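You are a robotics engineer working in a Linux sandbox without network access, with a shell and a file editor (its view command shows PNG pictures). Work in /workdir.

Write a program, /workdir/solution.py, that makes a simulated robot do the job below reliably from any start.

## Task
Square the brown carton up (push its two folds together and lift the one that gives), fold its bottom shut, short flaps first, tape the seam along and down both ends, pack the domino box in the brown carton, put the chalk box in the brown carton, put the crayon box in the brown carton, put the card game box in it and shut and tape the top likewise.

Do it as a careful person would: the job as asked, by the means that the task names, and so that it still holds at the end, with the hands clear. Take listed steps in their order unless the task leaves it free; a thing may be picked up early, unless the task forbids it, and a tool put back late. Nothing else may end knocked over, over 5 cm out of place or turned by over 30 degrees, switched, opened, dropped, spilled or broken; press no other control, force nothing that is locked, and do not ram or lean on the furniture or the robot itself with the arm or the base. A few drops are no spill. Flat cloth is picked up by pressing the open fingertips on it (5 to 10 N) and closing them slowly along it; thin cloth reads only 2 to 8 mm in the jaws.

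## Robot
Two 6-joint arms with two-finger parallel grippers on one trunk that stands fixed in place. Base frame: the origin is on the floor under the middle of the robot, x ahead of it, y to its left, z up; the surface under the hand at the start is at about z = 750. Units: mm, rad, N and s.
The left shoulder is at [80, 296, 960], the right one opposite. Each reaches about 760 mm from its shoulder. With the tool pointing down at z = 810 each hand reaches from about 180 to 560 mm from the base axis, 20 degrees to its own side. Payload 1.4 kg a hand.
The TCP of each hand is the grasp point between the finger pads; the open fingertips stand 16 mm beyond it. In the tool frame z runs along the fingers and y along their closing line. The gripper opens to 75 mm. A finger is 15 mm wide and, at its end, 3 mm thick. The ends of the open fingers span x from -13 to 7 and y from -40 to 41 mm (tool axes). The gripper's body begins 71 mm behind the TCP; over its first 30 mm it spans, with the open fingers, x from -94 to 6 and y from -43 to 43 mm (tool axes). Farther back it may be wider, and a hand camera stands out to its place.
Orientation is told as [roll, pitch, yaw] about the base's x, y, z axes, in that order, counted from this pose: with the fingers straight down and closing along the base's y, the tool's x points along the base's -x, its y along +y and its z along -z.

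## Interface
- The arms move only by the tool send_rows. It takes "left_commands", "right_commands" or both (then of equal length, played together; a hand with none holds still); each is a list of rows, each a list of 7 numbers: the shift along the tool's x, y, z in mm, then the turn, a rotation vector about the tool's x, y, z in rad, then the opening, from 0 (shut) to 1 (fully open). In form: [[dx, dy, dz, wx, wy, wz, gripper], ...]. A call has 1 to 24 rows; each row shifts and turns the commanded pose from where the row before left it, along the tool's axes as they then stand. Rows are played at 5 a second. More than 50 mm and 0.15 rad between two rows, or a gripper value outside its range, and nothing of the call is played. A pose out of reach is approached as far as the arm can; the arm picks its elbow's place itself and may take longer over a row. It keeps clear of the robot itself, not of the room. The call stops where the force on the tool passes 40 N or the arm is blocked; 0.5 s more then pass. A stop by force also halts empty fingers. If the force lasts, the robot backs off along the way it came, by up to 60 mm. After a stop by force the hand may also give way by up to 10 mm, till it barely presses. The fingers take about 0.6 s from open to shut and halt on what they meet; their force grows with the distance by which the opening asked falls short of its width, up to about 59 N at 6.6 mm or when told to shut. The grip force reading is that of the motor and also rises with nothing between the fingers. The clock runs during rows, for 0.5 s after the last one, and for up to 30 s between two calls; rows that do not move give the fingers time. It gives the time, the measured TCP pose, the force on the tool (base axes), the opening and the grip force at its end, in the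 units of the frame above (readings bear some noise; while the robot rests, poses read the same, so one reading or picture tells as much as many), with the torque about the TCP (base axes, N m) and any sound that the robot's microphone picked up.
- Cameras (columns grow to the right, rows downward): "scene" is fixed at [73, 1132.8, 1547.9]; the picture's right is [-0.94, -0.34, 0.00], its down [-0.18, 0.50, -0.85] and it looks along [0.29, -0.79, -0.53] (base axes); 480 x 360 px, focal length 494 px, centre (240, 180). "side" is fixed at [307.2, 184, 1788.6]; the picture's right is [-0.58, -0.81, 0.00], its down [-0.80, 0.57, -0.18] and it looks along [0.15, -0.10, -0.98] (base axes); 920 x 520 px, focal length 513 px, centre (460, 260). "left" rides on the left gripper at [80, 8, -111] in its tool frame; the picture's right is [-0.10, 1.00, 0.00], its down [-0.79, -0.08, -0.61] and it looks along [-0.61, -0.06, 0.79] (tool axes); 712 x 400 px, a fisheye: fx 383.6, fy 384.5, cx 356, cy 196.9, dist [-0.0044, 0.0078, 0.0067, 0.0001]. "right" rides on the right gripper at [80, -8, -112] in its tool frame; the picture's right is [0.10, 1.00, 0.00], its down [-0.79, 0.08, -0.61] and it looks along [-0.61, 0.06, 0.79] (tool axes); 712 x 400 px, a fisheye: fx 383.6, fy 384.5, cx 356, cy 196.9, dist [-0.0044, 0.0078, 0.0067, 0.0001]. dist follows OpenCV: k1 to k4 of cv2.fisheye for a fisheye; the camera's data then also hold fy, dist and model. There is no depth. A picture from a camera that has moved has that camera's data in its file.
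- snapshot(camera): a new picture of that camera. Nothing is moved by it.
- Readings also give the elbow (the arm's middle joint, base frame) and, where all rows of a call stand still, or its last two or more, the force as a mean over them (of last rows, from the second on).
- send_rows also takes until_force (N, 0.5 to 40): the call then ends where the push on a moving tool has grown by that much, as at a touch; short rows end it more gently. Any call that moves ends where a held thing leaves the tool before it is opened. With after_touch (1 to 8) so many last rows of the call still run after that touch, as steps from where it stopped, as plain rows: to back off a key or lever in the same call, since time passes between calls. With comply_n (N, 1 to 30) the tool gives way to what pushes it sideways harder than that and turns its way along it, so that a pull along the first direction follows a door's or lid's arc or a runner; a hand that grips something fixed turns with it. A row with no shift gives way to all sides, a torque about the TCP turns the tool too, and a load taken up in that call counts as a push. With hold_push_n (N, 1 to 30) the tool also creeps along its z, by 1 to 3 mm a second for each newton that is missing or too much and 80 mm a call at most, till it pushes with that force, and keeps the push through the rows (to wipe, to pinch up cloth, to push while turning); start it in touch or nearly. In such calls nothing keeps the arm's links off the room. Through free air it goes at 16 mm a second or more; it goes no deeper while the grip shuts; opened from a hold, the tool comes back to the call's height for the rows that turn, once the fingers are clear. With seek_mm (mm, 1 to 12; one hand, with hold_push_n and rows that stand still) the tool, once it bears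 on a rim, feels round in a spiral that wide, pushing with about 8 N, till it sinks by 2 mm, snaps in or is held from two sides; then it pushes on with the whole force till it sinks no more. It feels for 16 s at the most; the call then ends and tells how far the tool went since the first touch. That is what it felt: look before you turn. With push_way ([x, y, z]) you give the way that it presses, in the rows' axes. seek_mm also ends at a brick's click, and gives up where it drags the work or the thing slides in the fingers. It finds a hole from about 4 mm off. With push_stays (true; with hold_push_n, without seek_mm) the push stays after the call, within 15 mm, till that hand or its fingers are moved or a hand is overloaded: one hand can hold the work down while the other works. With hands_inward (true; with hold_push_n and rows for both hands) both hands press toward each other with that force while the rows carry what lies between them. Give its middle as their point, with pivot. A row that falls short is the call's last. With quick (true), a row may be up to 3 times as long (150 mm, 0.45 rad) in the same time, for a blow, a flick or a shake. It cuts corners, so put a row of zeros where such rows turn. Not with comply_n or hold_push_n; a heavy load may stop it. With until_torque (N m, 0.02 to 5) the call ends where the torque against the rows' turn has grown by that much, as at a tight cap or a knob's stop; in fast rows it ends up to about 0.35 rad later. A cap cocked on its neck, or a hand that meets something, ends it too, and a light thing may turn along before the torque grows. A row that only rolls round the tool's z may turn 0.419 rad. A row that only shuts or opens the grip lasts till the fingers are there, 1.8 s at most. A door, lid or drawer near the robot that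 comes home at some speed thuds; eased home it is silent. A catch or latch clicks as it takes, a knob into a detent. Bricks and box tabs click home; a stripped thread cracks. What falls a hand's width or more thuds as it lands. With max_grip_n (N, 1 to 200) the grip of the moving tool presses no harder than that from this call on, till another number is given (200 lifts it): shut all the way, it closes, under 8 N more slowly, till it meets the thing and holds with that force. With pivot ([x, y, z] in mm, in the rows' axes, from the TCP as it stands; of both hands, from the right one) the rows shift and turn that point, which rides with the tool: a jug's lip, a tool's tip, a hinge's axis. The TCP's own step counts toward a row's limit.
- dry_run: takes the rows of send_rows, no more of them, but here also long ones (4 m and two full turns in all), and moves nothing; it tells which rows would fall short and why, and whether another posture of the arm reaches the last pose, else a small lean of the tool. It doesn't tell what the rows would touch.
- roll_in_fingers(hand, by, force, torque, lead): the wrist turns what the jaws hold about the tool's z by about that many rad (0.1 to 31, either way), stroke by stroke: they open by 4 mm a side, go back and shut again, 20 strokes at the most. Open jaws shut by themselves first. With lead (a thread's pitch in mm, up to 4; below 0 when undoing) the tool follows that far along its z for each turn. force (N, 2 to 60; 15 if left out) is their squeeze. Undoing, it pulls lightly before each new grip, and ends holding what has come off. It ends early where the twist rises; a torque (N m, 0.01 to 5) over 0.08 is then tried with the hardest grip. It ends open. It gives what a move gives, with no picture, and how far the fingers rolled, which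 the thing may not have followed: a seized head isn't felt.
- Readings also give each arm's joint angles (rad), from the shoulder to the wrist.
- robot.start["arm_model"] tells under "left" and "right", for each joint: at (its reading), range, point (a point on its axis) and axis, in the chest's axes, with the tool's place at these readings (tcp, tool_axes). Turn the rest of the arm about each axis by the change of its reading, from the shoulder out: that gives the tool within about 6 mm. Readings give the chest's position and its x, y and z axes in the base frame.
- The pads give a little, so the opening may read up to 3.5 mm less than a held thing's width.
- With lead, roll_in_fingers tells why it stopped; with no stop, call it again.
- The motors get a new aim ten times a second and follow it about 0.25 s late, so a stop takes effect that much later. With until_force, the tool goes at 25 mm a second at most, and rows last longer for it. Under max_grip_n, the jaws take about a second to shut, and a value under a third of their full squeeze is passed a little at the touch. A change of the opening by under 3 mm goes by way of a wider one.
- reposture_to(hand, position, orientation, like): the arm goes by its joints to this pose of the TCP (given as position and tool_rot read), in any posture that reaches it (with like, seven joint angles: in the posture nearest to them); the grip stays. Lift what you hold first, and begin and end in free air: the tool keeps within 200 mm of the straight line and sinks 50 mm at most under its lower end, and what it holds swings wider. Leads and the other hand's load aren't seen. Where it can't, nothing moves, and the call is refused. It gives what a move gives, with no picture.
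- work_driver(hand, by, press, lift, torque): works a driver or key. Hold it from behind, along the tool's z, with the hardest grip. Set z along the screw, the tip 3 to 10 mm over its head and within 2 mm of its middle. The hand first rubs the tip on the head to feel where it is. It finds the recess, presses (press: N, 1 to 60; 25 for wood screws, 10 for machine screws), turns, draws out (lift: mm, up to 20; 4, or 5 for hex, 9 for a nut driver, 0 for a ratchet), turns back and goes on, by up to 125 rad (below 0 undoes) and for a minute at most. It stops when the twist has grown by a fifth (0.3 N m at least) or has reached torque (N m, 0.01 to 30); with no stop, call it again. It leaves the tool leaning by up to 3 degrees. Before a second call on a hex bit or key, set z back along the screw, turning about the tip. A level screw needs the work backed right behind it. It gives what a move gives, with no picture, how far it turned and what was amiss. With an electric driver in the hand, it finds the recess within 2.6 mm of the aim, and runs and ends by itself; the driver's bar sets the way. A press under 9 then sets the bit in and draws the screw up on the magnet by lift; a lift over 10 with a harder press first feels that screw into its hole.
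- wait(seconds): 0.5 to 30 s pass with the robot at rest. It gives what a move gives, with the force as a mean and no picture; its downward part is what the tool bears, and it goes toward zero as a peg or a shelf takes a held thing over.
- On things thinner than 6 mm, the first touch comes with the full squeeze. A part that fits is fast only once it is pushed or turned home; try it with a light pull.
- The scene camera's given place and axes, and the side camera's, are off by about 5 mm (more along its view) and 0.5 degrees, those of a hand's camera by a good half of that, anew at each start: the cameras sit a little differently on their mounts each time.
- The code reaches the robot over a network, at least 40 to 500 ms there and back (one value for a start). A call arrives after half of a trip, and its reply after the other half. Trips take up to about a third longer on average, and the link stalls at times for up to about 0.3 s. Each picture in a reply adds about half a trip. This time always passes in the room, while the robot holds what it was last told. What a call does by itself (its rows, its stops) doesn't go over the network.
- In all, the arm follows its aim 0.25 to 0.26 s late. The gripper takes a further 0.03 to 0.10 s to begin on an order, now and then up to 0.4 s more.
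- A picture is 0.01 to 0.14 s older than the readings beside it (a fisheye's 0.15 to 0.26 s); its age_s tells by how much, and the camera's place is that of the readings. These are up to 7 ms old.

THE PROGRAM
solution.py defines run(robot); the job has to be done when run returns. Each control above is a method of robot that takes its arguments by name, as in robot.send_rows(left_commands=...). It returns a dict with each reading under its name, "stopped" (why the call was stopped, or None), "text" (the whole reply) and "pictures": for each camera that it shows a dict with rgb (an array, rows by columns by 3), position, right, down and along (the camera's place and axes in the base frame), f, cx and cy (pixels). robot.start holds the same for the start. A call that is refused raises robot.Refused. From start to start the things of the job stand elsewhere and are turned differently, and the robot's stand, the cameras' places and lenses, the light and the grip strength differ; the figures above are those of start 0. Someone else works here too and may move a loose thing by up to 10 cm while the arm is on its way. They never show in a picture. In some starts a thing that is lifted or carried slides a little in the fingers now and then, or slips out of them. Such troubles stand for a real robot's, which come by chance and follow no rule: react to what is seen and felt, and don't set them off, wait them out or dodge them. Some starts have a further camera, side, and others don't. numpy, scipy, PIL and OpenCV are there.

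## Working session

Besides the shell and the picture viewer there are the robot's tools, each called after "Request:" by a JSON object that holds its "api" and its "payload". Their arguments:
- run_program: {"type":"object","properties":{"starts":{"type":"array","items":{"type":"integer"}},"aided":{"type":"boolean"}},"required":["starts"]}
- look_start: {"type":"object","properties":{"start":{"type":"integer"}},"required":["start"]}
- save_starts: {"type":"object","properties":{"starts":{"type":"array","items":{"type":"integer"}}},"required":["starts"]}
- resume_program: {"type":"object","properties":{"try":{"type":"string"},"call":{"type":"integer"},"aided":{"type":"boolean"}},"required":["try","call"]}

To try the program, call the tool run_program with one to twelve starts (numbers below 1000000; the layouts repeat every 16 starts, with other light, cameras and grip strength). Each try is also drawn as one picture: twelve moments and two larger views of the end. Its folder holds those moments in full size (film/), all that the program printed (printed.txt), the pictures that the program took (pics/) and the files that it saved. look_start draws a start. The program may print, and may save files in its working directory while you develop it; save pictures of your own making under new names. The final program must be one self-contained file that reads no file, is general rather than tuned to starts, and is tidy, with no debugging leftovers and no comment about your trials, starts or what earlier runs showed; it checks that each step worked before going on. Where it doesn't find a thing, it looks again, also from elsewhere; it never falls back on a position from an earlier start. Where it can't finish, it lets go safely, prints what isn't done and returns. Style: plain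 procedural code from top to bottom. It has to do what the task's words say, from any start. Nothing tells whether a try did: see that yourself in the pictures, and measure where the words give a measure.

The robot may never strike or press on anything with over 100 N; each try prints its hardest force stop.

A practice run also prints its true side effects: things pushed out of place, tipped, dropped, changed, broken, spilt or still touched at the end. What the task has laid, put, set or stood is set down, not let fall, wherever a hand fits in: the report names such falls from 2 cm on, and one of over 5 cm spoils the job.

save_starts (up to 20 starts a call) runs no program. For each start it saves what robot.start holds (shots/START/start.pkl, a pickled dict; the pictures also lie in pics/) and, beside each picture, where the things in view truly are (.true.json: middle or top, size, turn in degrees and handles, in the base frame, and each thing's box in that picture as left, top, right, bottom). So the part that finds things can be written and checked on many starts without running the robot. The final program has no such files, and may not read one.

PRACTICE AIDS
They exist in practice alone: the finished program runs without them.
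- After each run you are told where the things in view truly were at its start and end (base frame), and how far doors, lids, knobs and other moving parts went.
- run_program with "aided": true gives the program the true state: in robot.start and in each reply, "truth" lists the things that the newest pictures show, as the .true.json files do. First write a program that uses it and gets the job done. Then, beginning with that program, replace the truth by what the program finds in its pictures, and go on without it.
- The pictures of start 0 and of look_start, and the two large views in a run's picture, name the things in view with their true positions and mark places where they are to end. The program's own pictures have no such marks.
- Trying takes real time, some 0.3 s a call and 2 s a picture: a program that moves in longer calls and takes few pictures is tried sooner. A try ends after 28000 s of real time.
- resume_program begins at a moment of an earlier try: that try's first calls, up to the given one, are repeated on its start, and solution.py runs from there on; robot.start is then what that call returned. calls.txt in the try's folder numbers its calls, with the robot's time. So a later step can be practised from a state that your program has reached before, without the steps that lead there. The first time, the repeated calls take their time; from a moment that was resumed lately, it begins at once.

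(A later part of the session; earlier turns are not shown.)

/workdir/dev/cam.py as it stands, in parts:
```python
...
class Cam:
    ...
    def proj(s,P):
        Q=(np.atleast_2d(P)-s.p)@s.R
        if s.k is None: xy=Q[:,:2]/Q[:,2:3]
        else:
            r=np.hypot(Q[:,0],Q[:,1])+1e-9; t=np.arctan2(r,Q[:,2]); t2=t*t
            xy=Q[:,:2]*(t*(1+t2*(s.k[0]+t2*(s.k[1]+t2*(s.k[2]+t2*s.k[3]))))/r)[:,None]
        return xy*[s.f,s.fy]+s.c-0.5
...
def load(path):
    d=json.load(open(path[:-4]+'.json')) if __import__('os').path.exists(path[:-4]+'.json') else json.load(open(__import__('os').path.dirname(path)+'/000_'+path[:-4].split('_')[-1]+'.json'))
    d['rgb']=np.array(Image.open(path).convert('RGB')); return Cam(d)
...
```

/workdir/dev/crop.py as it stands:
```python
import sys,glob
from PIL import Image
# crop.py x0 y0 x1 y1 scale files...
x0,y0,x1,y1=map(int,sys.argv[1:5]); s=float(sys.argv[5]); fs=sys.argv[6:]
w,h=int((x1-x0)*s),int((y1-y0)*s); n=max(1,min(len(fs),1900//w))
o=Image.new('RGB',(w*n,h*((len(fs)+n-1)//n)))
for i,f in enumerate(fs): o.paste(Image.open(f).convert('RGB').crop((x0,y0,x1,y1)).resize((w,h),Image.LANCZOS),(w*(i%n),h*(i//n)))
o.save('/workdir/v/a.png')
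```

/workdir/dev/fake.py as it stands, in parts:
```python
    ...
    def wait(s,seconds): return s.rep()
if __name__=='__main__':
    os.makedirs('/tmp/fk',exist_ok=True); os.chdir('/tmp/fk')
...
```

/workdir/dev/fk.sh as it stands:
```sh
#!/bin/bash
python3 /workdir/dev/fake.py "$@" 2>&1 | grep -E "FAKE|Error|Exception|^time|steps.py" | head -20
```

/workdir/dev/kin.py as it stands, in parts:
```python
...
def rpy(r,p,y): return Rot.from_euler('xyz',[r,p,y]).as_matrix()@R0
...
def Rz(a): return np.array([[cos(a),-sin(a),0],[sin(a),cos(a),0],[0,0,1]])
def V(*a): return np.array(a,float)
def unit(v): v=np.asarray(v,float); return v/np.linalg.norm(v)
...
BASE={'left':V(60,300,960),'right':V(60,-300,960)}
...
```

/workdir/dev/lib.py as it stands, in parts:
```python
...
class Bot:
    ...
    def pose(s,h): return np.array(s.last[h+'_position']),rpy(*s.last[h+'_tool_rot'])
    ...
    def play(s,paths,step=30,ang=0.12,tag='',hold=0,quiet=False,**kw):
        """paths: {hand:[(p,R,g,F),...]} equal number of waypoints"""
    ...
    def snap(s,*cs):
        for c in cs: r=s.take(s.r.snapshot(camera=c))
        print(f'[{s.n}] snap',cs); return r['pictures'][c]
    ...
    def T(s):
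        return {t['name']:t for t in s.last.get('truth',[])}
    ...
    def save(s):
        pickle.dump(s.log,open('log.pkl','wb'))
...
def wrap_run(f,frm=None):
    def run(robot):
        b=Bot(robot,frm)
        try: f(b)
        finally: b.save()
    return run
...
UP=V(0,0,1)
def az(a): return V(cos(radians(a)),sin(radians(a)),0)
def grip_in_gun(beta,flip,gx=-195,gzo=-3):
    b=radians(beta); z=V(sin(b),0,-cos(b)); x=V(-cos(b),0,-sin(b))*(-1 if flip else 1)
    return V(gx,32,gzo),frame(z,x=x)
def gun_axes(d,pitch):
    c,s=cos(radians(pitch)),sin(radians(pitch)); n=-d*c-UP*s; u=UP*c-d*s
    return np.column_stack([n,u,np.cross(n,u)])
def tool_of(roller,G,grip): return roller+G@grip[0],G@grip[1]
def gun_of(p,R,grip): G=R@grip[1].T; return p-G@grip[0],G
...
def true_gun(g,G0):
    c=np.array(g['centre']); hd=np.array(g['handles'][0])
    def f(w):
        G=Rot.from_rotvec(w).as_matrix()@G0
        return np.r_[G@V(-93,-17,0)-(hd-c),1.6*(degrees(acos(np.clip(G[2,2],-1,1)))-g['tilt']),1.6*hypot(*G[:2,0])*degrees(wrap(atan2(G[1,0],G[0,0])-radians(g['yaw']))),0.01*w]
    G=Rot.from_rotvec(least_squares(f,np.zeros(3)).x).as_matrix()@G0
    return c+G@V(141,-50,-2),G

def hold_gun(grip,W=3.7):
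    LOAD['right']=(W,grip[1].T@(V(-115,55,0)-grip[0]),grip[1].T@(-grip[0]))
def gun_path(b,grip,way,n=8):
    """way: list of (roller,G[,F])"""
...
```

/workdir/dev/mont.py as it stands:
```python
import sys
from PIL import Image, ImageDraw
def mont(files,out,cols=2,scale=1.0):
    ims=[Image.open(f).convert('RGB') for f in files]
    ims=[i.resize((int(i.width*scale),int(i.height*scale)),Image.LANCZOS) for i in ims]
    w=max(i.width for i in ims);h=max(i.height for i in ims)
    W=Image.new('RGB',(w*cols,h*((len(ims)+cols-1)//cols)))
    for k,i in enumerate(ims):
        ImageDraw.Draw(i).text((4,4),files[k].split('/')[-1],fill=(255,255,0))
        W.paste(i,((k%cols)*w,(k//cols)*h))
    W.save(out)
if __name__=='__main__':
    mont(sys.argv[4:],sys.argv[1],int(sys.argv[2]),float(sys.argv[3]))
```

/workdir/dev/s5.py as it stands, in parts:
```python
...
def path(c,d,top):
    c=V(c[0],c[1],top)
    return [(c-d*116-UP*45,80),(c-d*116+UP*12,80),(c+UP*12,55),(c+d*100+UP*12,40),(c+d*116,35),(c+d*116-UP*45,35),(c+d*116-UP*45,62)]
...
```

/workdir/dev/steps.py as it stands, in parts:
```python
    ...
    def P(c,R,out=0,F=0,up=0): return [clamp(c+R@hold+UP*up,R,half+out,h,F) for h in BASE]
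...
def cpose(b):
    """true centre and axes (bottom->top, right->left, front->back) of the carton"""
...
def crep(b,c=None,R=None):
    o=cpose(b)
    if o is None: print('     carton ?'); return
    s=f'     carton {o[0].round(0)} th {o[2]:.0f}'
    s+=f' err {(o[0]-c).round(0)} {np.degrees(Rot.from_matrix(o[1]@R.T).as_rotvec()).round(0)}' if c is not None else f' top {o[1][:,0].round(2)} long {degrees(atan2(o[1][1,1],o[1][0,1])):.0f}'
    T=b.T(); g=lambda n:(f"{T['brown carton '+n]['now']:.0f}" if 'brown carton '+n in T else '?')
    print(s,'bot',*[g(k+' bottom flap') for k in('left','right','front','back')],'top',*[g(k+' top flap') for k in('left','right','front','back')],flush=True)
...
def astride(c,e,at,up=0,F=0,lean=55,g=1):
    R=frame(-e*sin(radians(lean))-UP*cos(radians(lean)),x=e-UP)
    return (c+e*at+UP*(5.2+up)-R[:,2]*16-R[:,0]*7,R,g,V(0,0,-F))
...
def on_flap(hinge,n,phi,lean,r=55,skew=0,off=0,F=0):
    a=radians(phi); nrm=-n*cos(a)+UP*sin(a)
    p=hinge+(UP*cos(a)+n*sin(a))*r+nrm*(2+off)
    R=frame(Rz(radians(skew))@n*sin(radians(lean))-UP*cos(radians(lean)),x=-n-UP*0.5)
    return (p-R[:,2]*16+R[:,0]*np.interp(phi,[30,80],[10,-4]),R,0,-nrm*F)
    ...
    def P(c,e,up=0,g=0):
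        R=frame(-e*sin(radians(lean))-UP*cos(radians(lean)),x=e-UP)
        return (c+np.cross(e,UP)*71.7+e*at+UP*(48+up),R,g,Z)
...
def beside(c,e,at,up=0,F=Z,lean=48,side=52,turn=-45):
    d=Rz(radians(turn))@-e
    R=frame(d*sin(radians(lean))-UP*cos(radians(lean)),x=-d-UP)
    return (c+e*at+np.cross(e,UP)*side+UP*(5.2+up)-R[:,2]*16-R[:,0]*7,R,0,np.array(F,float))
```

Request:
{"api": "resume_program", "payload": {"try": "030_start14", "call": 88, "aided": true}}

```text
start 14: the program ran to its end; ended at 290 s after 25 calls; force stops 0; side effects: tape gun is still touched; toy carton back bottom is still touched; toy carton front bottom is still touched; picture: runs/033_start14/film.png
truly, at the start (base frame, mm): domino box middle [502.0, 206.0, 777.0], turned 116.0 degrees; brown carton inside top [345.0, 30.0, 832.0], turned -90.0 degrees; chalk box middle [300.0, -275.0, 774.0], turned 2.0 degrees; crayon box middle [313.0, 296.0, 773.0], turned -127.0 degrees; card game box middle [499.0, -278.0, 771.0], turned -105.0 degrees; brown carton back bottom flap middle [304.0, -110.0, 770.0], turned to 0.0 degrees (shut 90.0, open 0.0); brown carton left bottom flap middle [308.0, 60.0, 767.0], turned to 0.0 degrees (shut 90.0, open 0.0); brown carton back wall middle [390.0, -110.0, 770.0], turned to 178.0 degrees (shut 90.0, open 0.0); brown carton left wall middle [390.0, 60.0, 767.0], turned to 2.0 degrees (shut 90.0, open 0.0); brown carton front bottom flap middle [304.0, 30.0, 761.0], turned to 0.0 degrees (shut 90.0, open 0.0); black work board middle [390.0, -40.0, 754.0], turned -90.0 degrees; brown carton back top flap middle [476.0, -110.0, 770.0], turned to 0.0 degrees (shut 90.0, open 0.0); brown carton left top flap middle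 [472.0, 60.0, 767.0], turned to 0.0 degrees (shut 90.0, open 0.0); brown carton front top flap middle [476.0, 30.0, 761.0], turned to 0.0 degrees (shut 90.0, open 0.0); base tier left door middle [368.0, 434.0, 871.0], turned to 0.0 degrees (shut 0.0, open 150.0); red tape gun middle [398.0, -400.0, 788.0], turned 0.0 degrees
truly, at the end (base frame, mm): brown carton middle [305.0, 29.0, 880.0], turned -56.0 degrees; domino box middle [502.0, 206.0, 777.0], turned 116.0 degrees; brown carton inside top [365.0, 70.0, 923.0], turned -56.0 degrees; chalk box middle [300.0, -275.0, 774.0], turned 2.0 degrees; crayon box middle [313.0, 296.0, 773.0], turned -127.0 degrees; card game box middle [499.0, -278.0, 771.0], turned -105.0 degrees; brown carton right bottom flap middle [404.0, 15.0, 924.0], turned to 92.4 degrees (shut 90.0, open 0.0); brown carton front bottom flap middle [330.0, 46.0, 951.0], turned to 53.3 degrees (shut 90.0, open 0.0); brown carton back bottom flap middle [399.0, 90.0, 942.0], turned to 67.6 degrees (shut 90.0, open 0.0); red tape gun middle [217.0, 60.0, 1117.0], turned -57.0 degrees; brown carton right wall middle [422.0, -16.0, 878.0], turned to 88.7 degrees (shut 90.0, open 0.0); brown carton left bottom flap middle [328.0, 123.0, 925.0], turned to 90.1 degrees (shut 90.0, open 0.0); brown carton back wall middle [425.0, 107.0, 876.0], turned to 91.3 degrees (shut 90.0, open 0.0); brown carton left wall middle [308.0, 153.0, 878.0], turned to 88.7 degrees (shut 90.0, open 0.0); brown carton right top flap middle [420.0, -18.0, 796.0], turned to -0.7 degrees (shut 90.0, open 0.0); brown carton back top flap middle [414.0, 100.0, 792.0], turned to 19.3 degrees (shut 90.0, open 0.0)
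truly, parts that move: brown carton back bottom flap turns from 90 (shut) to 0 (open) degrees: 0 at the start, 0 to 90.4 on the way, 67.6 at the end; brown carton left bottom flap turns from 90 (shut) to 0 (open) degrees: 0 at the start, 0 to 92.1 on the way, 90.1 at the end; brown carton back wall turns from 90 (shut) to 0 (open) degrees: 178 at the start, 91.1 to 178 on the way, 91.3 at the end; brown carton left wall turns from 90 (shut) to 0 (open) degrees: 2 at the start, 2 to 88.9 on the way, 88.7 at the end; brown carton front bottom flap turns from 90 (shut) to 0 (open) degrees: 0 at the start, 0 to 90.4 on the way, 53.3 at the end; brown carton back top flap turns from 90 (shut) to 0 (open) degrees: 0 at the start, 0 to 19.3 on the way, 19.3 at the end; brown carton left top flap turns from 90 (shut) to 0 (open) degrees: 0 at the start, 0 to 1.2 on the way, 1.1 at the end; brown carton front top flap turns from 90 (shut) to 0 (open) degrees: 0 at the start, -2.3 to 0 on the way, -1 at the end
-1.  -68.] true [-121.   -3.  -72.] carton [-0.  0.  0.] [-0. -0. -1.] []
90 des [-116.    0.  -62.] meas [-106.    1.  -67.] true [-117.   -5.  -73.] carton [3. 1. 2.] [-0.02 -0.   -1.  ] []
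91 des [-116.    0.  -30.] meas [-99.  -1. -39.] true [-117.   -5.  -50.] carton [11.  0.  7.] [-0.08 -0.   -1.  ] []
92 des [-116.    0.   -2.] meas [-95.  -3. -10.] true [-115.   -5.  -22.] carton [13.  0.  8.] [-0.09 -0.   -1.  ] ['heard: rip']
93 des [-114.    0.   22.] meas [-114.   -0.   12.] true [-116.   -2.    7.] carton [2. 0. 0.] [-0. -0. -1.] []
94 des [-98.  -0.  12.] meas [-109.  -31.  -31.] true [-116.  -34.  -33.] carton [3. 0. 0.] [ 0. -0. -1.] []
95 des [-70.   0.  12.] meas [-103.  -34.  -27.] true [-113.  -36.  -34.] carton [ 7. -0.  3.] [-0.03 -0.   -1.  ] []
[96] snap ('scene',)
     carton [343.   1. 880.] th 87 top [ 0. -0. -1.] long 147 bot 90 93 54 56 top 1 ? -1 ?
[98 t=258.4]  l p=(404,47,955) d=(-4,2,7) dr=(0,0,1) F=(2.3,-3.8,-19.1) w=0.0 
     carton [363.  48. 888.] th 87 top [-0.14 -0.18 -0.97] long 143 bot 90 93 53 57 top ? 0 ? 14
99 des [-20.  -0.  12.] meas [-57. -59. -29.] true [-113. -105.  -38.] carton [48. 39.  8.] [ 0.05 -0.2  -0.98] []
100 des [40.  0. 12.] meas [ -2. -68. -18.] true [ -62. -149.  -10.] carton [55. 59. -2.] [ 0.01 -0.02 -1.  ] []
101 des [95. -0. 12.] meas [120. -22. -47.] true [  56. -104.  -42.] carton [55. 59. -2.] [ 0.01 -0.02 -1.  ] []
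[102] snap ('scene',)
103 des [122.   0.  -6.] meas [123.   1.  -9.] true [ 61. -82.  -5.] carton [55. 59. -2.] [ 0.02 -0.03 -1.  ] []
104 des [116.  -0.  -6.] meas [ 59. -40.   7.] true [   6. -118.   12.] carton [55. 59. -2.] [ 0.02 -0.03 -1.  ] []
105 des [116.  -0. -35.] meas [ 59. -42. -23.] true [   5. -122.  -16.] carton [55. 59. -2.] [ 0.02 -0.02 -1.  ] []
106 des [116.  -0. -62.] meas [ 58. -42. -51.] true [   2. -122.  -42.] carton [55. 59. -2.] [ 0.01 -0.02 -1.  ] []
107 des [116.  -0. -62.] meas [ 78. -27. -61.] true [  20. -113.  -56.] carton [55. 59. -2.] [ 0.01 -0.02 -1.  ] []
108 des [116.  -0. -62.] meas [ 90. -12. -61.] true [  35. -114.  -56.] carton [55. 60. -2.] [ 0.01 -0.03 -1.  ] []
109 des [116.  -0. -62.] meas [ 99.  -1. -58.] true [  47. -119.  -51.] carton [54. 60. -2.] [ 0.01 -0.03 -1.  ] []
110 des [150.  -0. -62.] meas [150.   2. -62.] true [  90. -117.  -53.] carton [54. 60. -2.] [ 0.01 -0.02 -1.  ] []
111 des [160.   0.  40.] meas [161.   4.  38.] true [ 104. -112.   46.] carton [54. 60. -2.] [ 0.01 -0.02 -1.  ] []
[113] snap ('scene', 'side')
```

```bash
cd /workdir; ls runs/033_start14/pics | head -30; python3 dev/mont.py v/a.png 2 2 runs/033_start14/pics/*scene.png
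```

```text
124_scene.json
124_scene.png
133_scene.json
133_scene.png
140_scene.json
140_scene.png
151_scene.json
151_scene.png
152_side.json
152_side.png
```

View /workdir/v/a.png

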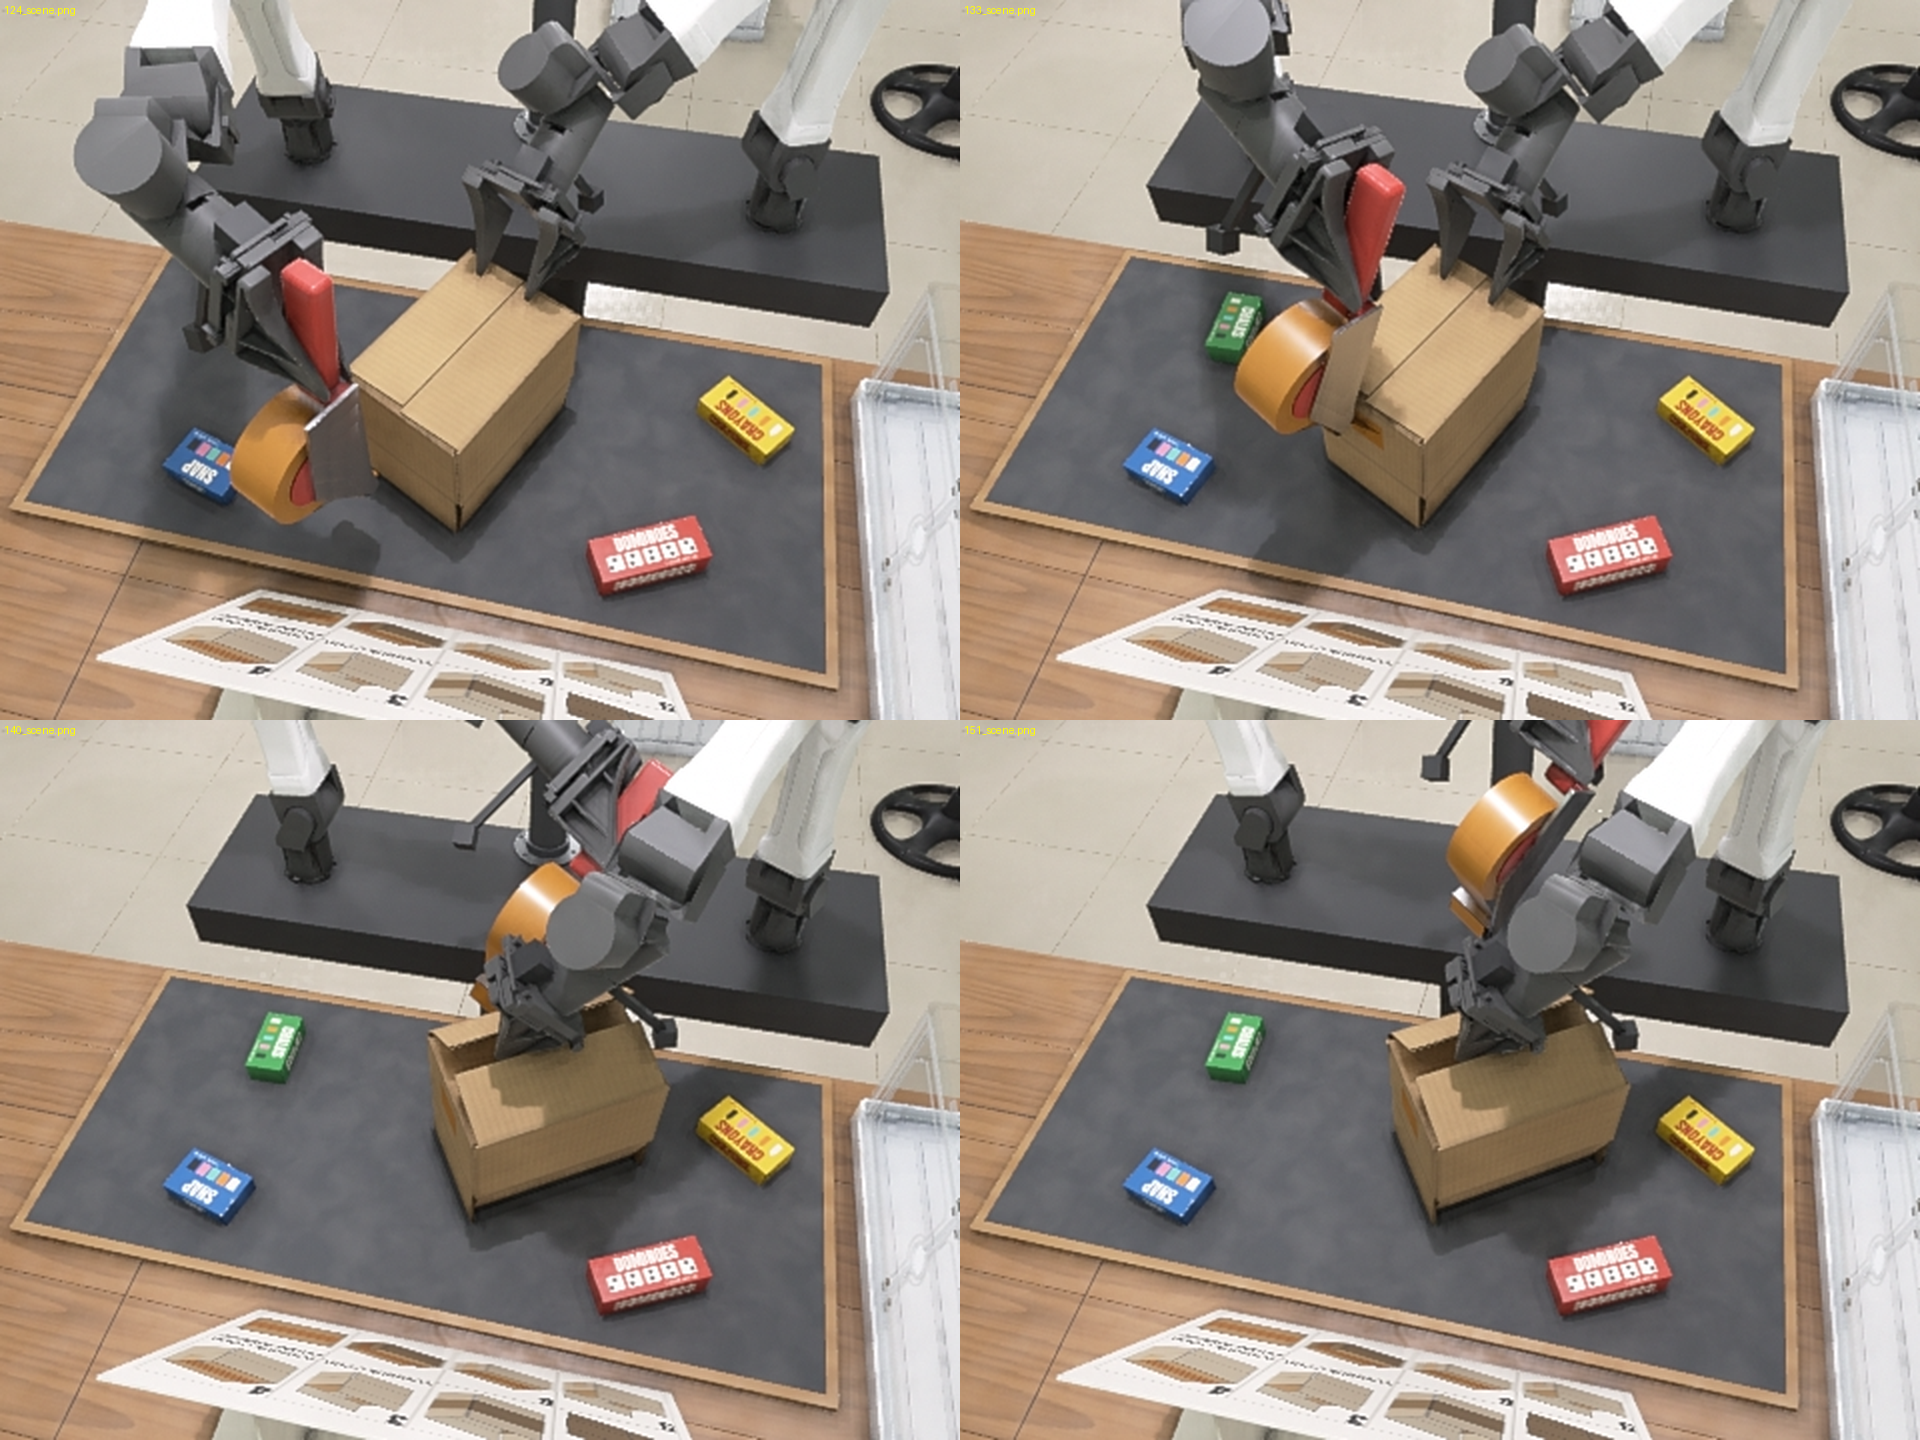

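```bash
cd /workdir; cat > solution.py <<'E'
import sys; sys.path.insert(0,'/workdir/dev')
from steps import *
def main(b):
    g1=b.mem['grip']; hold_gun(g1)
    c,e=V(389,-9,927),az(155.3); w=np.cross(e,UP); top=c+UP*5.3+w*4
    def mv(way,left=None,step=30,hold=1,**kw):
        r=gun_path(b,g1,way); P={'right':r}
        if left is not None: P['left']=[left]*len(r)
        b.play(P,step=step,hold=hold,quiet=True,**kw)
        g=b.T().get('red tape gun'); rm,Gm=gun_of(*b.pose('right'),g1); o=cpose(b)
        A=np.array([e,w,UP]); cc=o[0]+UP*52.3 if o else c
        f=lambda v:' '.join(f'{x:.0f}' for x in v)
        print(b.n,'des',f(A@(way[-1][0]-top)),'| meas',f(A@(rm-top)),'| true',f(A@(true_gun(g,Gm)[0]-cc)) if g else '?','| box',f(A@(cc-c-UP*5.3)),f(57*A[:2]@o[1][:,0]) if o else '',[l[:150] for l in b.last['text'].split('\n') if l.startswith(('heard','stopped')) or 'reach' in l] or '')
    GA=lambda p:gun_axes(e,p); R=lambda s,z:top+e*s+UP*z
    L=lambda f:(*astride(c,e,70,0,g=0.75)[:3],-UP*18-e*f)
    mv([(R(-140,-55),GA(80)),(R(-120,-55),GA(80))],L(0),10)
    mv([(R(-116,-55),GA(80),e*7)],L(4),8)
    mv([(R(-116,0),GA(80),e*7+UP)],L(4),6)
    mv([(R(-118,4),GA(80),e*1),(R(-120,42),GA(78))],L(0),8)
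    mv([(R(-86,42),GA(76))],L(0),8)
    mv([(R(-86,16),GA(76))],L(0),6)
    mv([(R(-86,12.5),GA(76),-UP*7)],L(0),6)
    mv([(R(-60,12.5),GA(74),e-UP*7)],L(0),6)
    b.snap('scene')
    b.play({'left':[astride(c,e,75,25,g=0.75)]},step=15,hold=2,quiet=True); crep(b)
    b.play({'left':[beside(c,e,0,25),beside(c,e,0,0,-UP*15)]},step=15,hold=1,quiet=True); crep(b)
    for s,p in((-20,62),(40,50),(95,40)): mv([(R(s,12.5),GA(p),e-UP*7)],step=10)
    b.snap('scene')
    S=lambda f:beside(c,e,0,0,-UP*20+e*f)
    mv([(R(98,16),GA(40)),(R(130,20),GA(38)),(R(130,-8),GA(38))],S(0),8)
    mv([(R(116,-8),GA(38),-e*7)],S(4),6)
    mv([(R(116,-35),GA(38),-e*7-UP)],S(4),6)
    mv([(R(116,-55),GA(38),-e*7-UP)],S(4),6)
    for p in (50,62,74): mv([(R(116,-55),GA(p),-e*3)],S(2),6)
    mv([(R(150,-55),GA(70))],S(0),10)
    mv([(R(160,40),GA(60))],S(0),15)
    b.snap('scene','side')
run=wrap_run(main,('030_start14',88))
E
dev/fk.sh 030_start14 88
```

```text
time 60.20000000000001
```

Request:
{"api": "resume_program", "payload": {"try": "030_start14", "call": 88, "aided": true}}

```text
start 14: the program ran to its end; ended at 293 s after 26 calls; force stops 0; side effects: toy carton back bottom is still touched; tape gun is still touched; picture: runs/034_start14/film.png
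truly, at the start (base frame, mm): domino box middle [502.0, 206.0, 777.0], turned 116.0 degrees; brown carton inside top [345.0, 30.0, 832.0], turned -90.0 degrees; chalk box middle [300.0, -275.0, 774.0], turned 2.0 degrees; crayon box middle [313.0, 296.0, 773.0], turned -127.0 degrees; card game box middle [499.0, -278.0, 771.0], turned -105.0 degrees; brown carton back bottom flap middle [304.0, -110.0, 770.0], turned to 0.0 degrees (shut 90.0, open 0.0); brown carton left bottom flap middle [308.0, 60.0, 767.0], turned to 0.0 degrees (shut 90.0, open 0.0); brown carton back wall middle [390.0, -110.0, 770.0], turned to 178.0 degrees (shut 90.0, open 0.0); brown carton left wall middle [390.0, 60.0, 767.0], turned to 2.0 degrees (shut 90.0, open 0.0); brown carton front bottom flap middle [304.0, 30.0, 761.0], turned to 0.0 degrees (shut 90.0, open 0.0); black work board middle [390.0, -40.0, 754.0], turned -90.0 degrees; brown carton back top flap middle [476.0, -110.0, 770.0], turned to 0.0 degrees (shut 90.0, open 0.0); brown carton left top flap middle [472.0, 60.0, 767.0], turned to 0.0 degrees (shut 90.0, open 0.0); brown carton front top flap middle [476.0, 30.0, 761.0], turned to 0.0 degrees (shut 90.0, open 0.0); base tier left door middle [368.0, 434.0, 871.0], turned to 0.0 degrees (shut 0.0, open 150.0); red tape gun middle [398.0, -400.0, 788.0], turned 0.0 degrees
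truly, at the end (base frame, mm): brown carton middle [360.0, -75.0, 880.0], turned -23.0 degrees; domino box middle [502.0, 206.0, 777.0], turned 116.0 degrees; brown carton inside top [388.0, -9.0, 925.0], turned -23.0 degrees; chalk box middle [300.0, -275.0, 774.0], turned 2.0 degrees; crayon box middle [313.0, 296.0, 773.0], turned -127.0 degrees; card game box middle [499.0, -278.0, 771.0], turned -105.0 degrees; brown carton back bottom flap middle [408.0, 22.0, 931.0], turned to 90.4 degrees (shut 90.0, open 0.0); brown carton back wall middle [422.0, 55.0, 880.0], turned to 92.7 degrees (shut 90.0, open 0.0); red tape gun middle [222.0, 66.0, 1110.0], turned -33.0 degrees; brown carton left bottom flap middle [330.0, 15.0, 927.0], turned to 90.7 degrees (shut 90.0, open 0.0); brown carton front bottom flap middle [374.0, -42.0, 931.0], turned to 90.3 degrees (shut 90.0, open 0.0); brown carton right bottom flap middle [453.0, -35.0, 925.0], turned to 92.9 degrees (shut 90.0, open 0.0); brown carton left wall middle [298.0, 30.0, 880.0], turned to 87.3 degrees (shut 90.0, open 0.0); brown carton right wall middle [485.0, -50.0, 880.0], turned to 87.3 degrees (shut 90.0, open 0.0); brown carton back top flap middle [421.0, 51.0, 794.0], turned to 5.7 degrees (shut 90.0, open 0.0); brown carton left top flap middle [298.0, 30.0, 798.0], turned to 1.2 degrees (shut 90.0, open 0.0)
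truly, parts that move: brown carton back bottom flap turns from 90 (shut) to 0 (open) degrees: 0 at the start, 0 to 90.4 on the way, 90.4 at the end; brown carton left bottom flap turns from 90 (shut) to 0 (open) degrees: 0 at the start, 0 to 92.1 on the way, 90.7 at the end; brown carton back wall turns from 90 (shut) to 0 (open) degrees: 178 at the start, 92.7 to 178 on the way, 92.7 at the end; brown carton left wall turns from 90 (shut) to 0 (open) degrees: 2 at the start, 2 to 87.3 on the way, 87.3 at the end; brown carton front bottom flap turns from 90 (shut) to 0 (open) degrees: 0 at the start, 0 to 90.4 on the way, 90.3 at the end; brown carton back top flap turns from 90 (shut) to 0 (open) degrees: 0 at the start, 0 to 6.7 on the way, 5.7 at the end; brown carton left top flap turns from 90 (shut) to 0 (open) degrees: 0 at the start, 0 to 1.2 on the way, 1.2 at the end; brown carton front top flap turns from 90 (shut) to 0 (open) degrees: 0 at the start, -2.3 to 0 on the way, -1.2 at the end
89 des -120 -0 -55 | meas -121 -1 -61 | true -120 -7 -65 | box -0 0 0 -0 -0 
90 des -116 -0 -55 | meas -105 -1 -62 | true -117 -9 -69 | box 5 0 4 -2 -0 
91 des -116 -0 0 | meas -93 -1 -8 | true -115 -8 -21 | box 14 1 9 -5 -0 ['heard: rip']
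92 des -120 -0 42 | meas -119 -1 38 | true -121 -8 33 | box 2 0 0 0 -0 
93 des -86 -0 42 | meas -85 0 35 | true -89 -6 29 | box 2 0 0 0 -0 
94 des -86 -0 16 | meas -90 6 18 | true -92 -0 13 | box 2 0 0 0 -0 ['heard: rip']
95 des -86 -0 12 | meas -89 5 14 | true -93 -1 13 | box 2 0 0 0 -0 
96 des -60 0 12 | meas -62 5 15 | true -67 -2 12 | box 2 0 0 0 -0 ['heard: rip']
[97] snap ('scene',)
     carton [387.  -8. 880.] th 87 top [-0. -0. -1.] long 156 bot 91 93 90 90 top 1 ? -1 ?
     carton [387.  -8. 880.] th 87 top [-0.  0. -1.] long 156 bot 91 93 90 90 top 1 ? ? 5
100 des -20 -0 12 | meas -33 0 15 | true -43 -7 13 | box 2 -0 0 0 0 ['heard: rip']
101 des 40 0 12 | meas 28 -8 13 | true 16 -17 13 | box 2 -0 0 0 0 
102 des 95 -0 12 | meas 95 1 11 | true 81 -7 13 | box 2 0 0 0 -0 ['heard: snap, rip']
[103] snap ('scene',)
104 des 130 0 -8 | meas 131 2 -10 | true 120 -5 -10 | box 2 0 0 0 -0 
105 des 116 0 -8 | meas 116 1 -8 | true 117 -6 -12 | box 1 -0 0 0 -0 ['heard: rip']
106 des 116 0 -35 | meas 117 -0 -37 | true 116 -7 -41 | box 0 -0 0 0 -0 ['heard: rip']
107 des 116 0 -55 | meas 116 -1 -58 | true 116 -8 -61 | box -1 -0 0 0 -0 
108 des 116 0 -55 | meas 117 2 -59 | true 117 -8 -64 | box -1 -1 0 0 -0 ['heard: snap']
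109 des 116 0 -55 | meas 122 16 -45 | true 122 3 -52 | box -2 -0 0 0 -0 
110 des 116 0 -55 | meas 124 27 -32 | true 127 11 -40 | box -2 0 0 0 -0 
111 des 150 -0 -55 | meas 153 4 -55 | true 149 -11 -61 | box -2 0 0 0 -0 
112 des 160 0 40 | meas 162 1 36 | true 157 -12 31 | box -2 0 0 0 -0 
[114] snap ('scene', 'side')
```

```bash
cd /workdir; python3 dev/mont.py v/a.png 2 2 $(ls runs/034_start14/pics/*scene.png | tail -3) runs/034_start14/pics/*side.png; python3 -c "
from PIL import Image
i=Image.open('v/a.png'); print(i.size)"; ls runs/034_start14/pics runs/034_start14/film; python3 dev/crop.py 120 40 380 300 2.4 $(ls runs/034_start14/pics/*scene.png | tail -3)
```

```text
(3680, 2080)
runs/034_start14/film:
00_234s.png
01_234s.png
02_234s.png
03_247s.png
04_254s.png
05_270s.png
06_270s.png
07_270s.png
08_285s.png
09_292s.png
10_292s.png
11_293s.png

runs/034_start14/pics:
124_scene.json
124_scene.png
134_scene.json
134_scene.png
141_scene.json
141_scene.png
152_scene.json
152_scene.png
153_side.json
153_side.png
```

View /workdir/v/a.png

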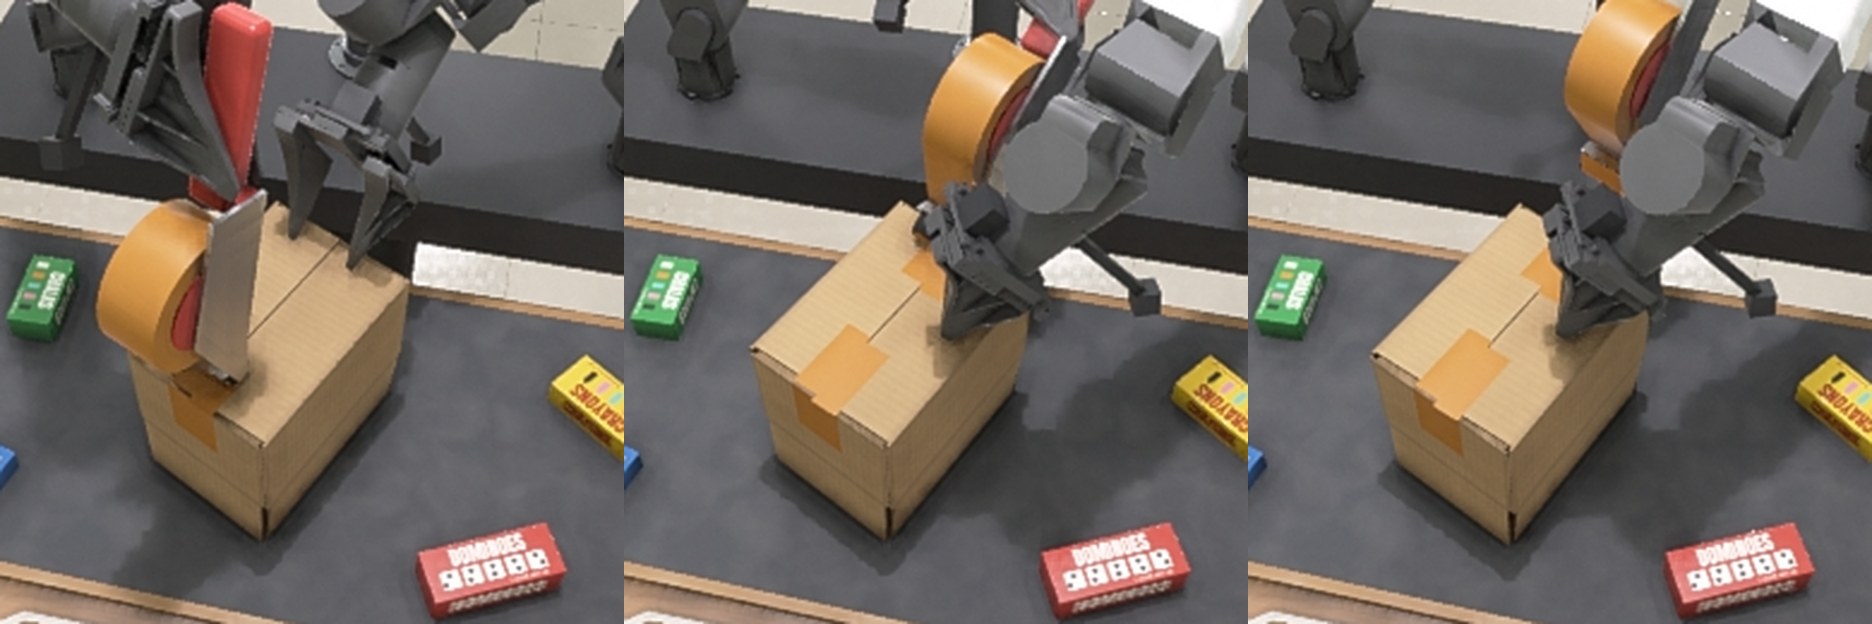

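```bash
cd /workdir; cat > dev/s6.py <<'E'
from steps import *
import itertools
def m(h,p,R): return ik(h,p,R)[1]
for hz in(927,857):
  print('hinge',hz)
  for cx,cy in((390,-10),(370,-10),(370,-50),(400,30)):
    row=[]
    for a in(125,135,145,155,165):
        c=V(cx,cy,hz); e=az(a); w=np.cross(e,UP); top=c+UP*5.3
        best=(-9,)
        for beta in(0,15,30):
            g1=grip_in_gun(beta,1)
            pts=[(-140,-55,80),(-116,0,80),(-120,42,78),(-86,12,76),(-20,12,62),(40,12,50),(95,12,40),(130,20,38),(116,-55,38),(116,-55,52)]
            mm=min(m('right',*tool_of(top+e*s+UP*z,gun_axes(e,p),g1)) for s,z,p in pts)
            best=max(best,(round(mm,2),beta))
        # short flaps, smallest skew with margin .15
        sk=[]
        for h,s in(('left',1),('right',-1)):
            ok=[k for k in range(-70,71,10) if min(m(h,*on_flap(c+s*e*101.7,-s*e,phi,lean,55,k)[:2]) for phi,lean in((0,55),(45,45),(90,33),(140,28)))>0.15]
            sk.append(min(ok,key=abs) if ok else None)
        lk=[]
        for h,s in(('left',1),('right',-1)):
            ok=[k for k in range(-70,71,10) if min(m(h,*on_flap(c+s*w*71.7,-s*w,phi,lean,55,k)[:2]) for phi,lean in((0,54),(45,52),(90,50)))>0.15]
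            lk.append(min(ok,key=abs) if ok else None)
        row.append(f'{a}: tape{best[0]:.2f}/{best[1]} S{sk} L{lk}')
    print((cx,cy),*row,sep='\n    ')
E
cd dev; python3 s6.py
```

```text
hinge 927
(390, -10)
    125: tape0.63/0 S[0, -30] L[60, 0]
    135: tape0.61/0 S[0, -50] L[40, 0]
    145: tape0.66/15 S[0, -70] L[20, 0]
    155: tape0.63/15 S[0, None] L[10, 0]
    165: tape0.42/15 S[0, None] L[0, 0]
(370, -10)
    125: tape0.59/0 S[0, -30] L[50, 0]
    135: tape0.61/0 S[0, -50] L[40, 0]
    145: tape0.61/15 S[0, -60] L[20, 0]
    155: tape0.64/15 S[0, None] L[10, 0]
    165: tape0.48/30 S[0, None] L[0, 0]
(370, -50)
    125: tape0.58/0 S[0, -40] L[50, 0]
    135: tape0.56/0 S[0, -60] L[30, 0]
    145: tape0.59/15 S[0, -70] L[20, 0]
    155: tape0.54/30 S[0, None] L[10, 0]
    165: tape0.51/30 S[0, None] L[0, 0]
(400, 30)
    125: tape0.65/0 S[0, -30] L[70, 0]
    135: tape0.67/0 S[0, -40] L[50, 0]
    145: tape0.69/15 S[0, -60] L[30, 0]
    155: tape0.78/15 S[0, -70] L[20, 0]
    165: tape0.55/15 S[0, None] L[10, 0]
hinge 857
(390, -10)
    125: tape0.47/0 S[0, -30] L[60, 0]
    135: tape0.54/15 S[0, -50] L[40, 0]
    145: tape0.66/15 S[0, -70] L[20, 0]
    155: tape0.61/30 S[0, None] L[0, 0]
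    165: tape0.49/30 S[0, None] L[0, 0]
(370, -10)
    125: tape0.44/0 S[0, -30] L[50, 0]
    135: tape0.50/15 S[0, -50] L[40, 0]
    145: tape0.61/15 S[0, -60] L[20, 0]
    155: tape0.56/30 S[0, None] L[0, 0]
    165: tape0.51/30 S[0, None] L[0, 0]
(370, -50)
    125: tape0.40/15 S[0, -40] L[50, 0]
    135: tape0.49/15 S[0, -60] L[30, 0]
    145: tape0.55/15 S[0, -70] L[10, 0]
    155: tape0.54/30 S[0, None] L[0, 0]
    165: tape0.38/30 S[0, None] L[0, 0]
(400, 30)
    125: tape0.54/0 S[0, -20] L[70, 0]
    135: tape0.57/15 S[0, -40] L[50, 0]
    145: tape0.69/15 S[0, -60] L[30, 0]
    155: tape0.64/30 S[0, -70] L[10, 0]
    165: tape0.63/30 S[0, None] L[0, 0]
```

```bash
cd /workdir; cat > dev/s7.py <<'E'
from cam import *
import pickle
ims=[]
for s in range(16):
    st=pickle.load(open(f'/workdir/shots/{s}/start.pkl','rb'))
    for cn in('scene',):
      for h in BASE:
        c=Cam(st['pictures'][cn]); p=np.array(st[h+'_position']); R=rpy(*st[h+'_tool_rot'])
        d=unit(p-c.p); uv=c.proj(p+R@V(0,0,-200))[0]
        if uv[1]>5 and 20<uv[0]<460: ims.append((abs(d@R[:,1])/np.linalg.norm(p-c.p),s,h,c,p,R))
ims.sort(key=lambda x:-x[0]); out=[]
for sc,s,h,c,p,R in ims[:3]:
    xs=np.arange(-130,130,0.45); zs=np.arange(-260,40,0.45); X,Zz=np.meshgrid(xs,zs)
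    uv=c.proj(p+np.column_stack([X.ravel(),0*X.ravel(),Zz.ravel()])@R.T).reshape(*X.shape,2).astype(np.float32)
    im=cv2.remap(c.rgb,uv[...,0],uv[...,1],cv2.INTER_CUBIC)
    for x in range(-100,130,50): im[:,int((x+130)/.45)]=(255,255,0) if x else (255,0,0)
    for z in range(-250,40,50): im[int((z+260)/.45)]=(255,255,0) if z else (255,0,0)
    cv2.circle(im,(int(210/.45),int(149/.45)),4,(0,255,0),-1); out.append(im); print(s,h,sc)
Image.fromarray(np.hstack(out)).save('/workdir/v/a.png')
E
cd dev; python3 s7.py
```

```text
4 left 0.0012307899283610924
11 left 0.0011534645662260622
8 left 0.0010328851485549954
```

View /workdir/v/a.png

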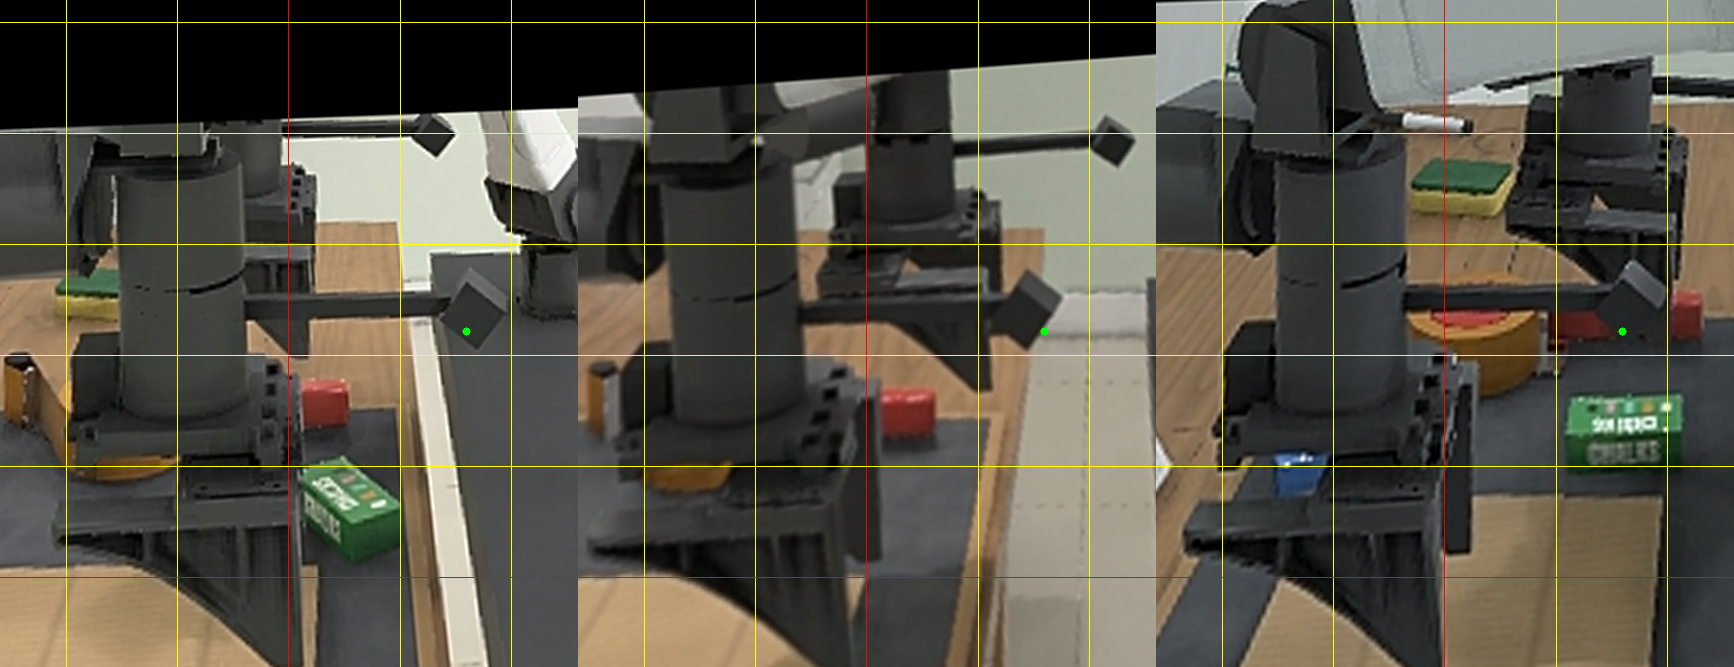

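```bash
cd /workdir; cat > dev/lay.py <<'E'
from kin import *
import json,glob,pickle
def truth(s):
    T={}
    for f in glob.glob(f'/workdir/shots/{s}/pics/*.true.json'):
        for t in json.load(open(f))['things']: T[t['name']]=t
    return T
SZ={'domino box':(115,46,36),'chalk box':(85,45,30),'crayon box':(95,50,28),'card game box':(82,54,24)}
if __name__=='__main__':
  import cv2
  W=np.full((4*330,4*470,3),255,np.uint8)
  for s in range(16):
    T=truth(s); st=pickle.load(open(f'/workdir/shots/{s}/start.pkl','rb'))
    px=lambda p:(int(235+(s%4)*470-p[1]*.42),int(330*(s//4)+335-p[0]*.42))
    def rect(c,size,yaw,col):
        P=[px(V(*c[:2],0)+Rz(radians(yaw))@V(a*size[0]/2,b*size[1]/2,0)) for a,b in((1,1),(1,-1),(-1,-1),(-1,1))]
        cv2.polylines(W,[np.array(P)],True,col,2)
    B=T['black work board']; rect(B['centre'],(880,400),B['yaw'],(0,0,0))
    t=T['brown carton inside']; Rc=Rz(radians(t['yaw']+90)); c=np.array(t['top'])+Rc@V(45,-70,0); rect(c,(241,340),t['yaw']+90,(30,100,160))
    for n,col in zip(SZ,((0,0,255),(0,160,0),(0,200,230),(255,0,0))):
        if n in T: rect(T[n]['centre'],SZ[n],T[n]['yaw'],col)
    g=T.get('red tape gun')
    if g: rect(g['centre'],(300,110),g['yaw'],(0,120,255))
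    for h in BASE: cv2.circle(W,px(BASE[h]),4,(0,0,0),-1); cv2.ellipse(W,px(BASE[h]),(int(485*.42),)*2,0,180,360,(200,200,200))
    cv2.drawMarker(W,px((390,0)),(255,0,255))
    cv2.putText(W,f"{s} {'side' if 'side' in st['pictures'] else ''}",((s%4)*470+5,330*(s//4)+25),0,0.7,(0,0,0),2)
    print(s,'side' in st['pictures'],np.round(st['pictures']['scene']['position']),B['yaw'],g and g['yaw'])
  cv2.imwrite('/workdir/v/a.png',W)
E
cd dev; python3 lay.py
```

```text
0 True [  73. 1133. 1548.] -90.0 None
1 True [ -46. -689. 1340.] -90.0 NoneTraceback (most recent call last):
  File "/workdir/dev/lay.py", line 18, in <module>
    B=T['black work board']; rect(B['centre'],(880,400),B['yaw'],(0,0,0))
      ~^^^^^^^^^^^^^^^^^^^^
KeyError: 'black work board'
```

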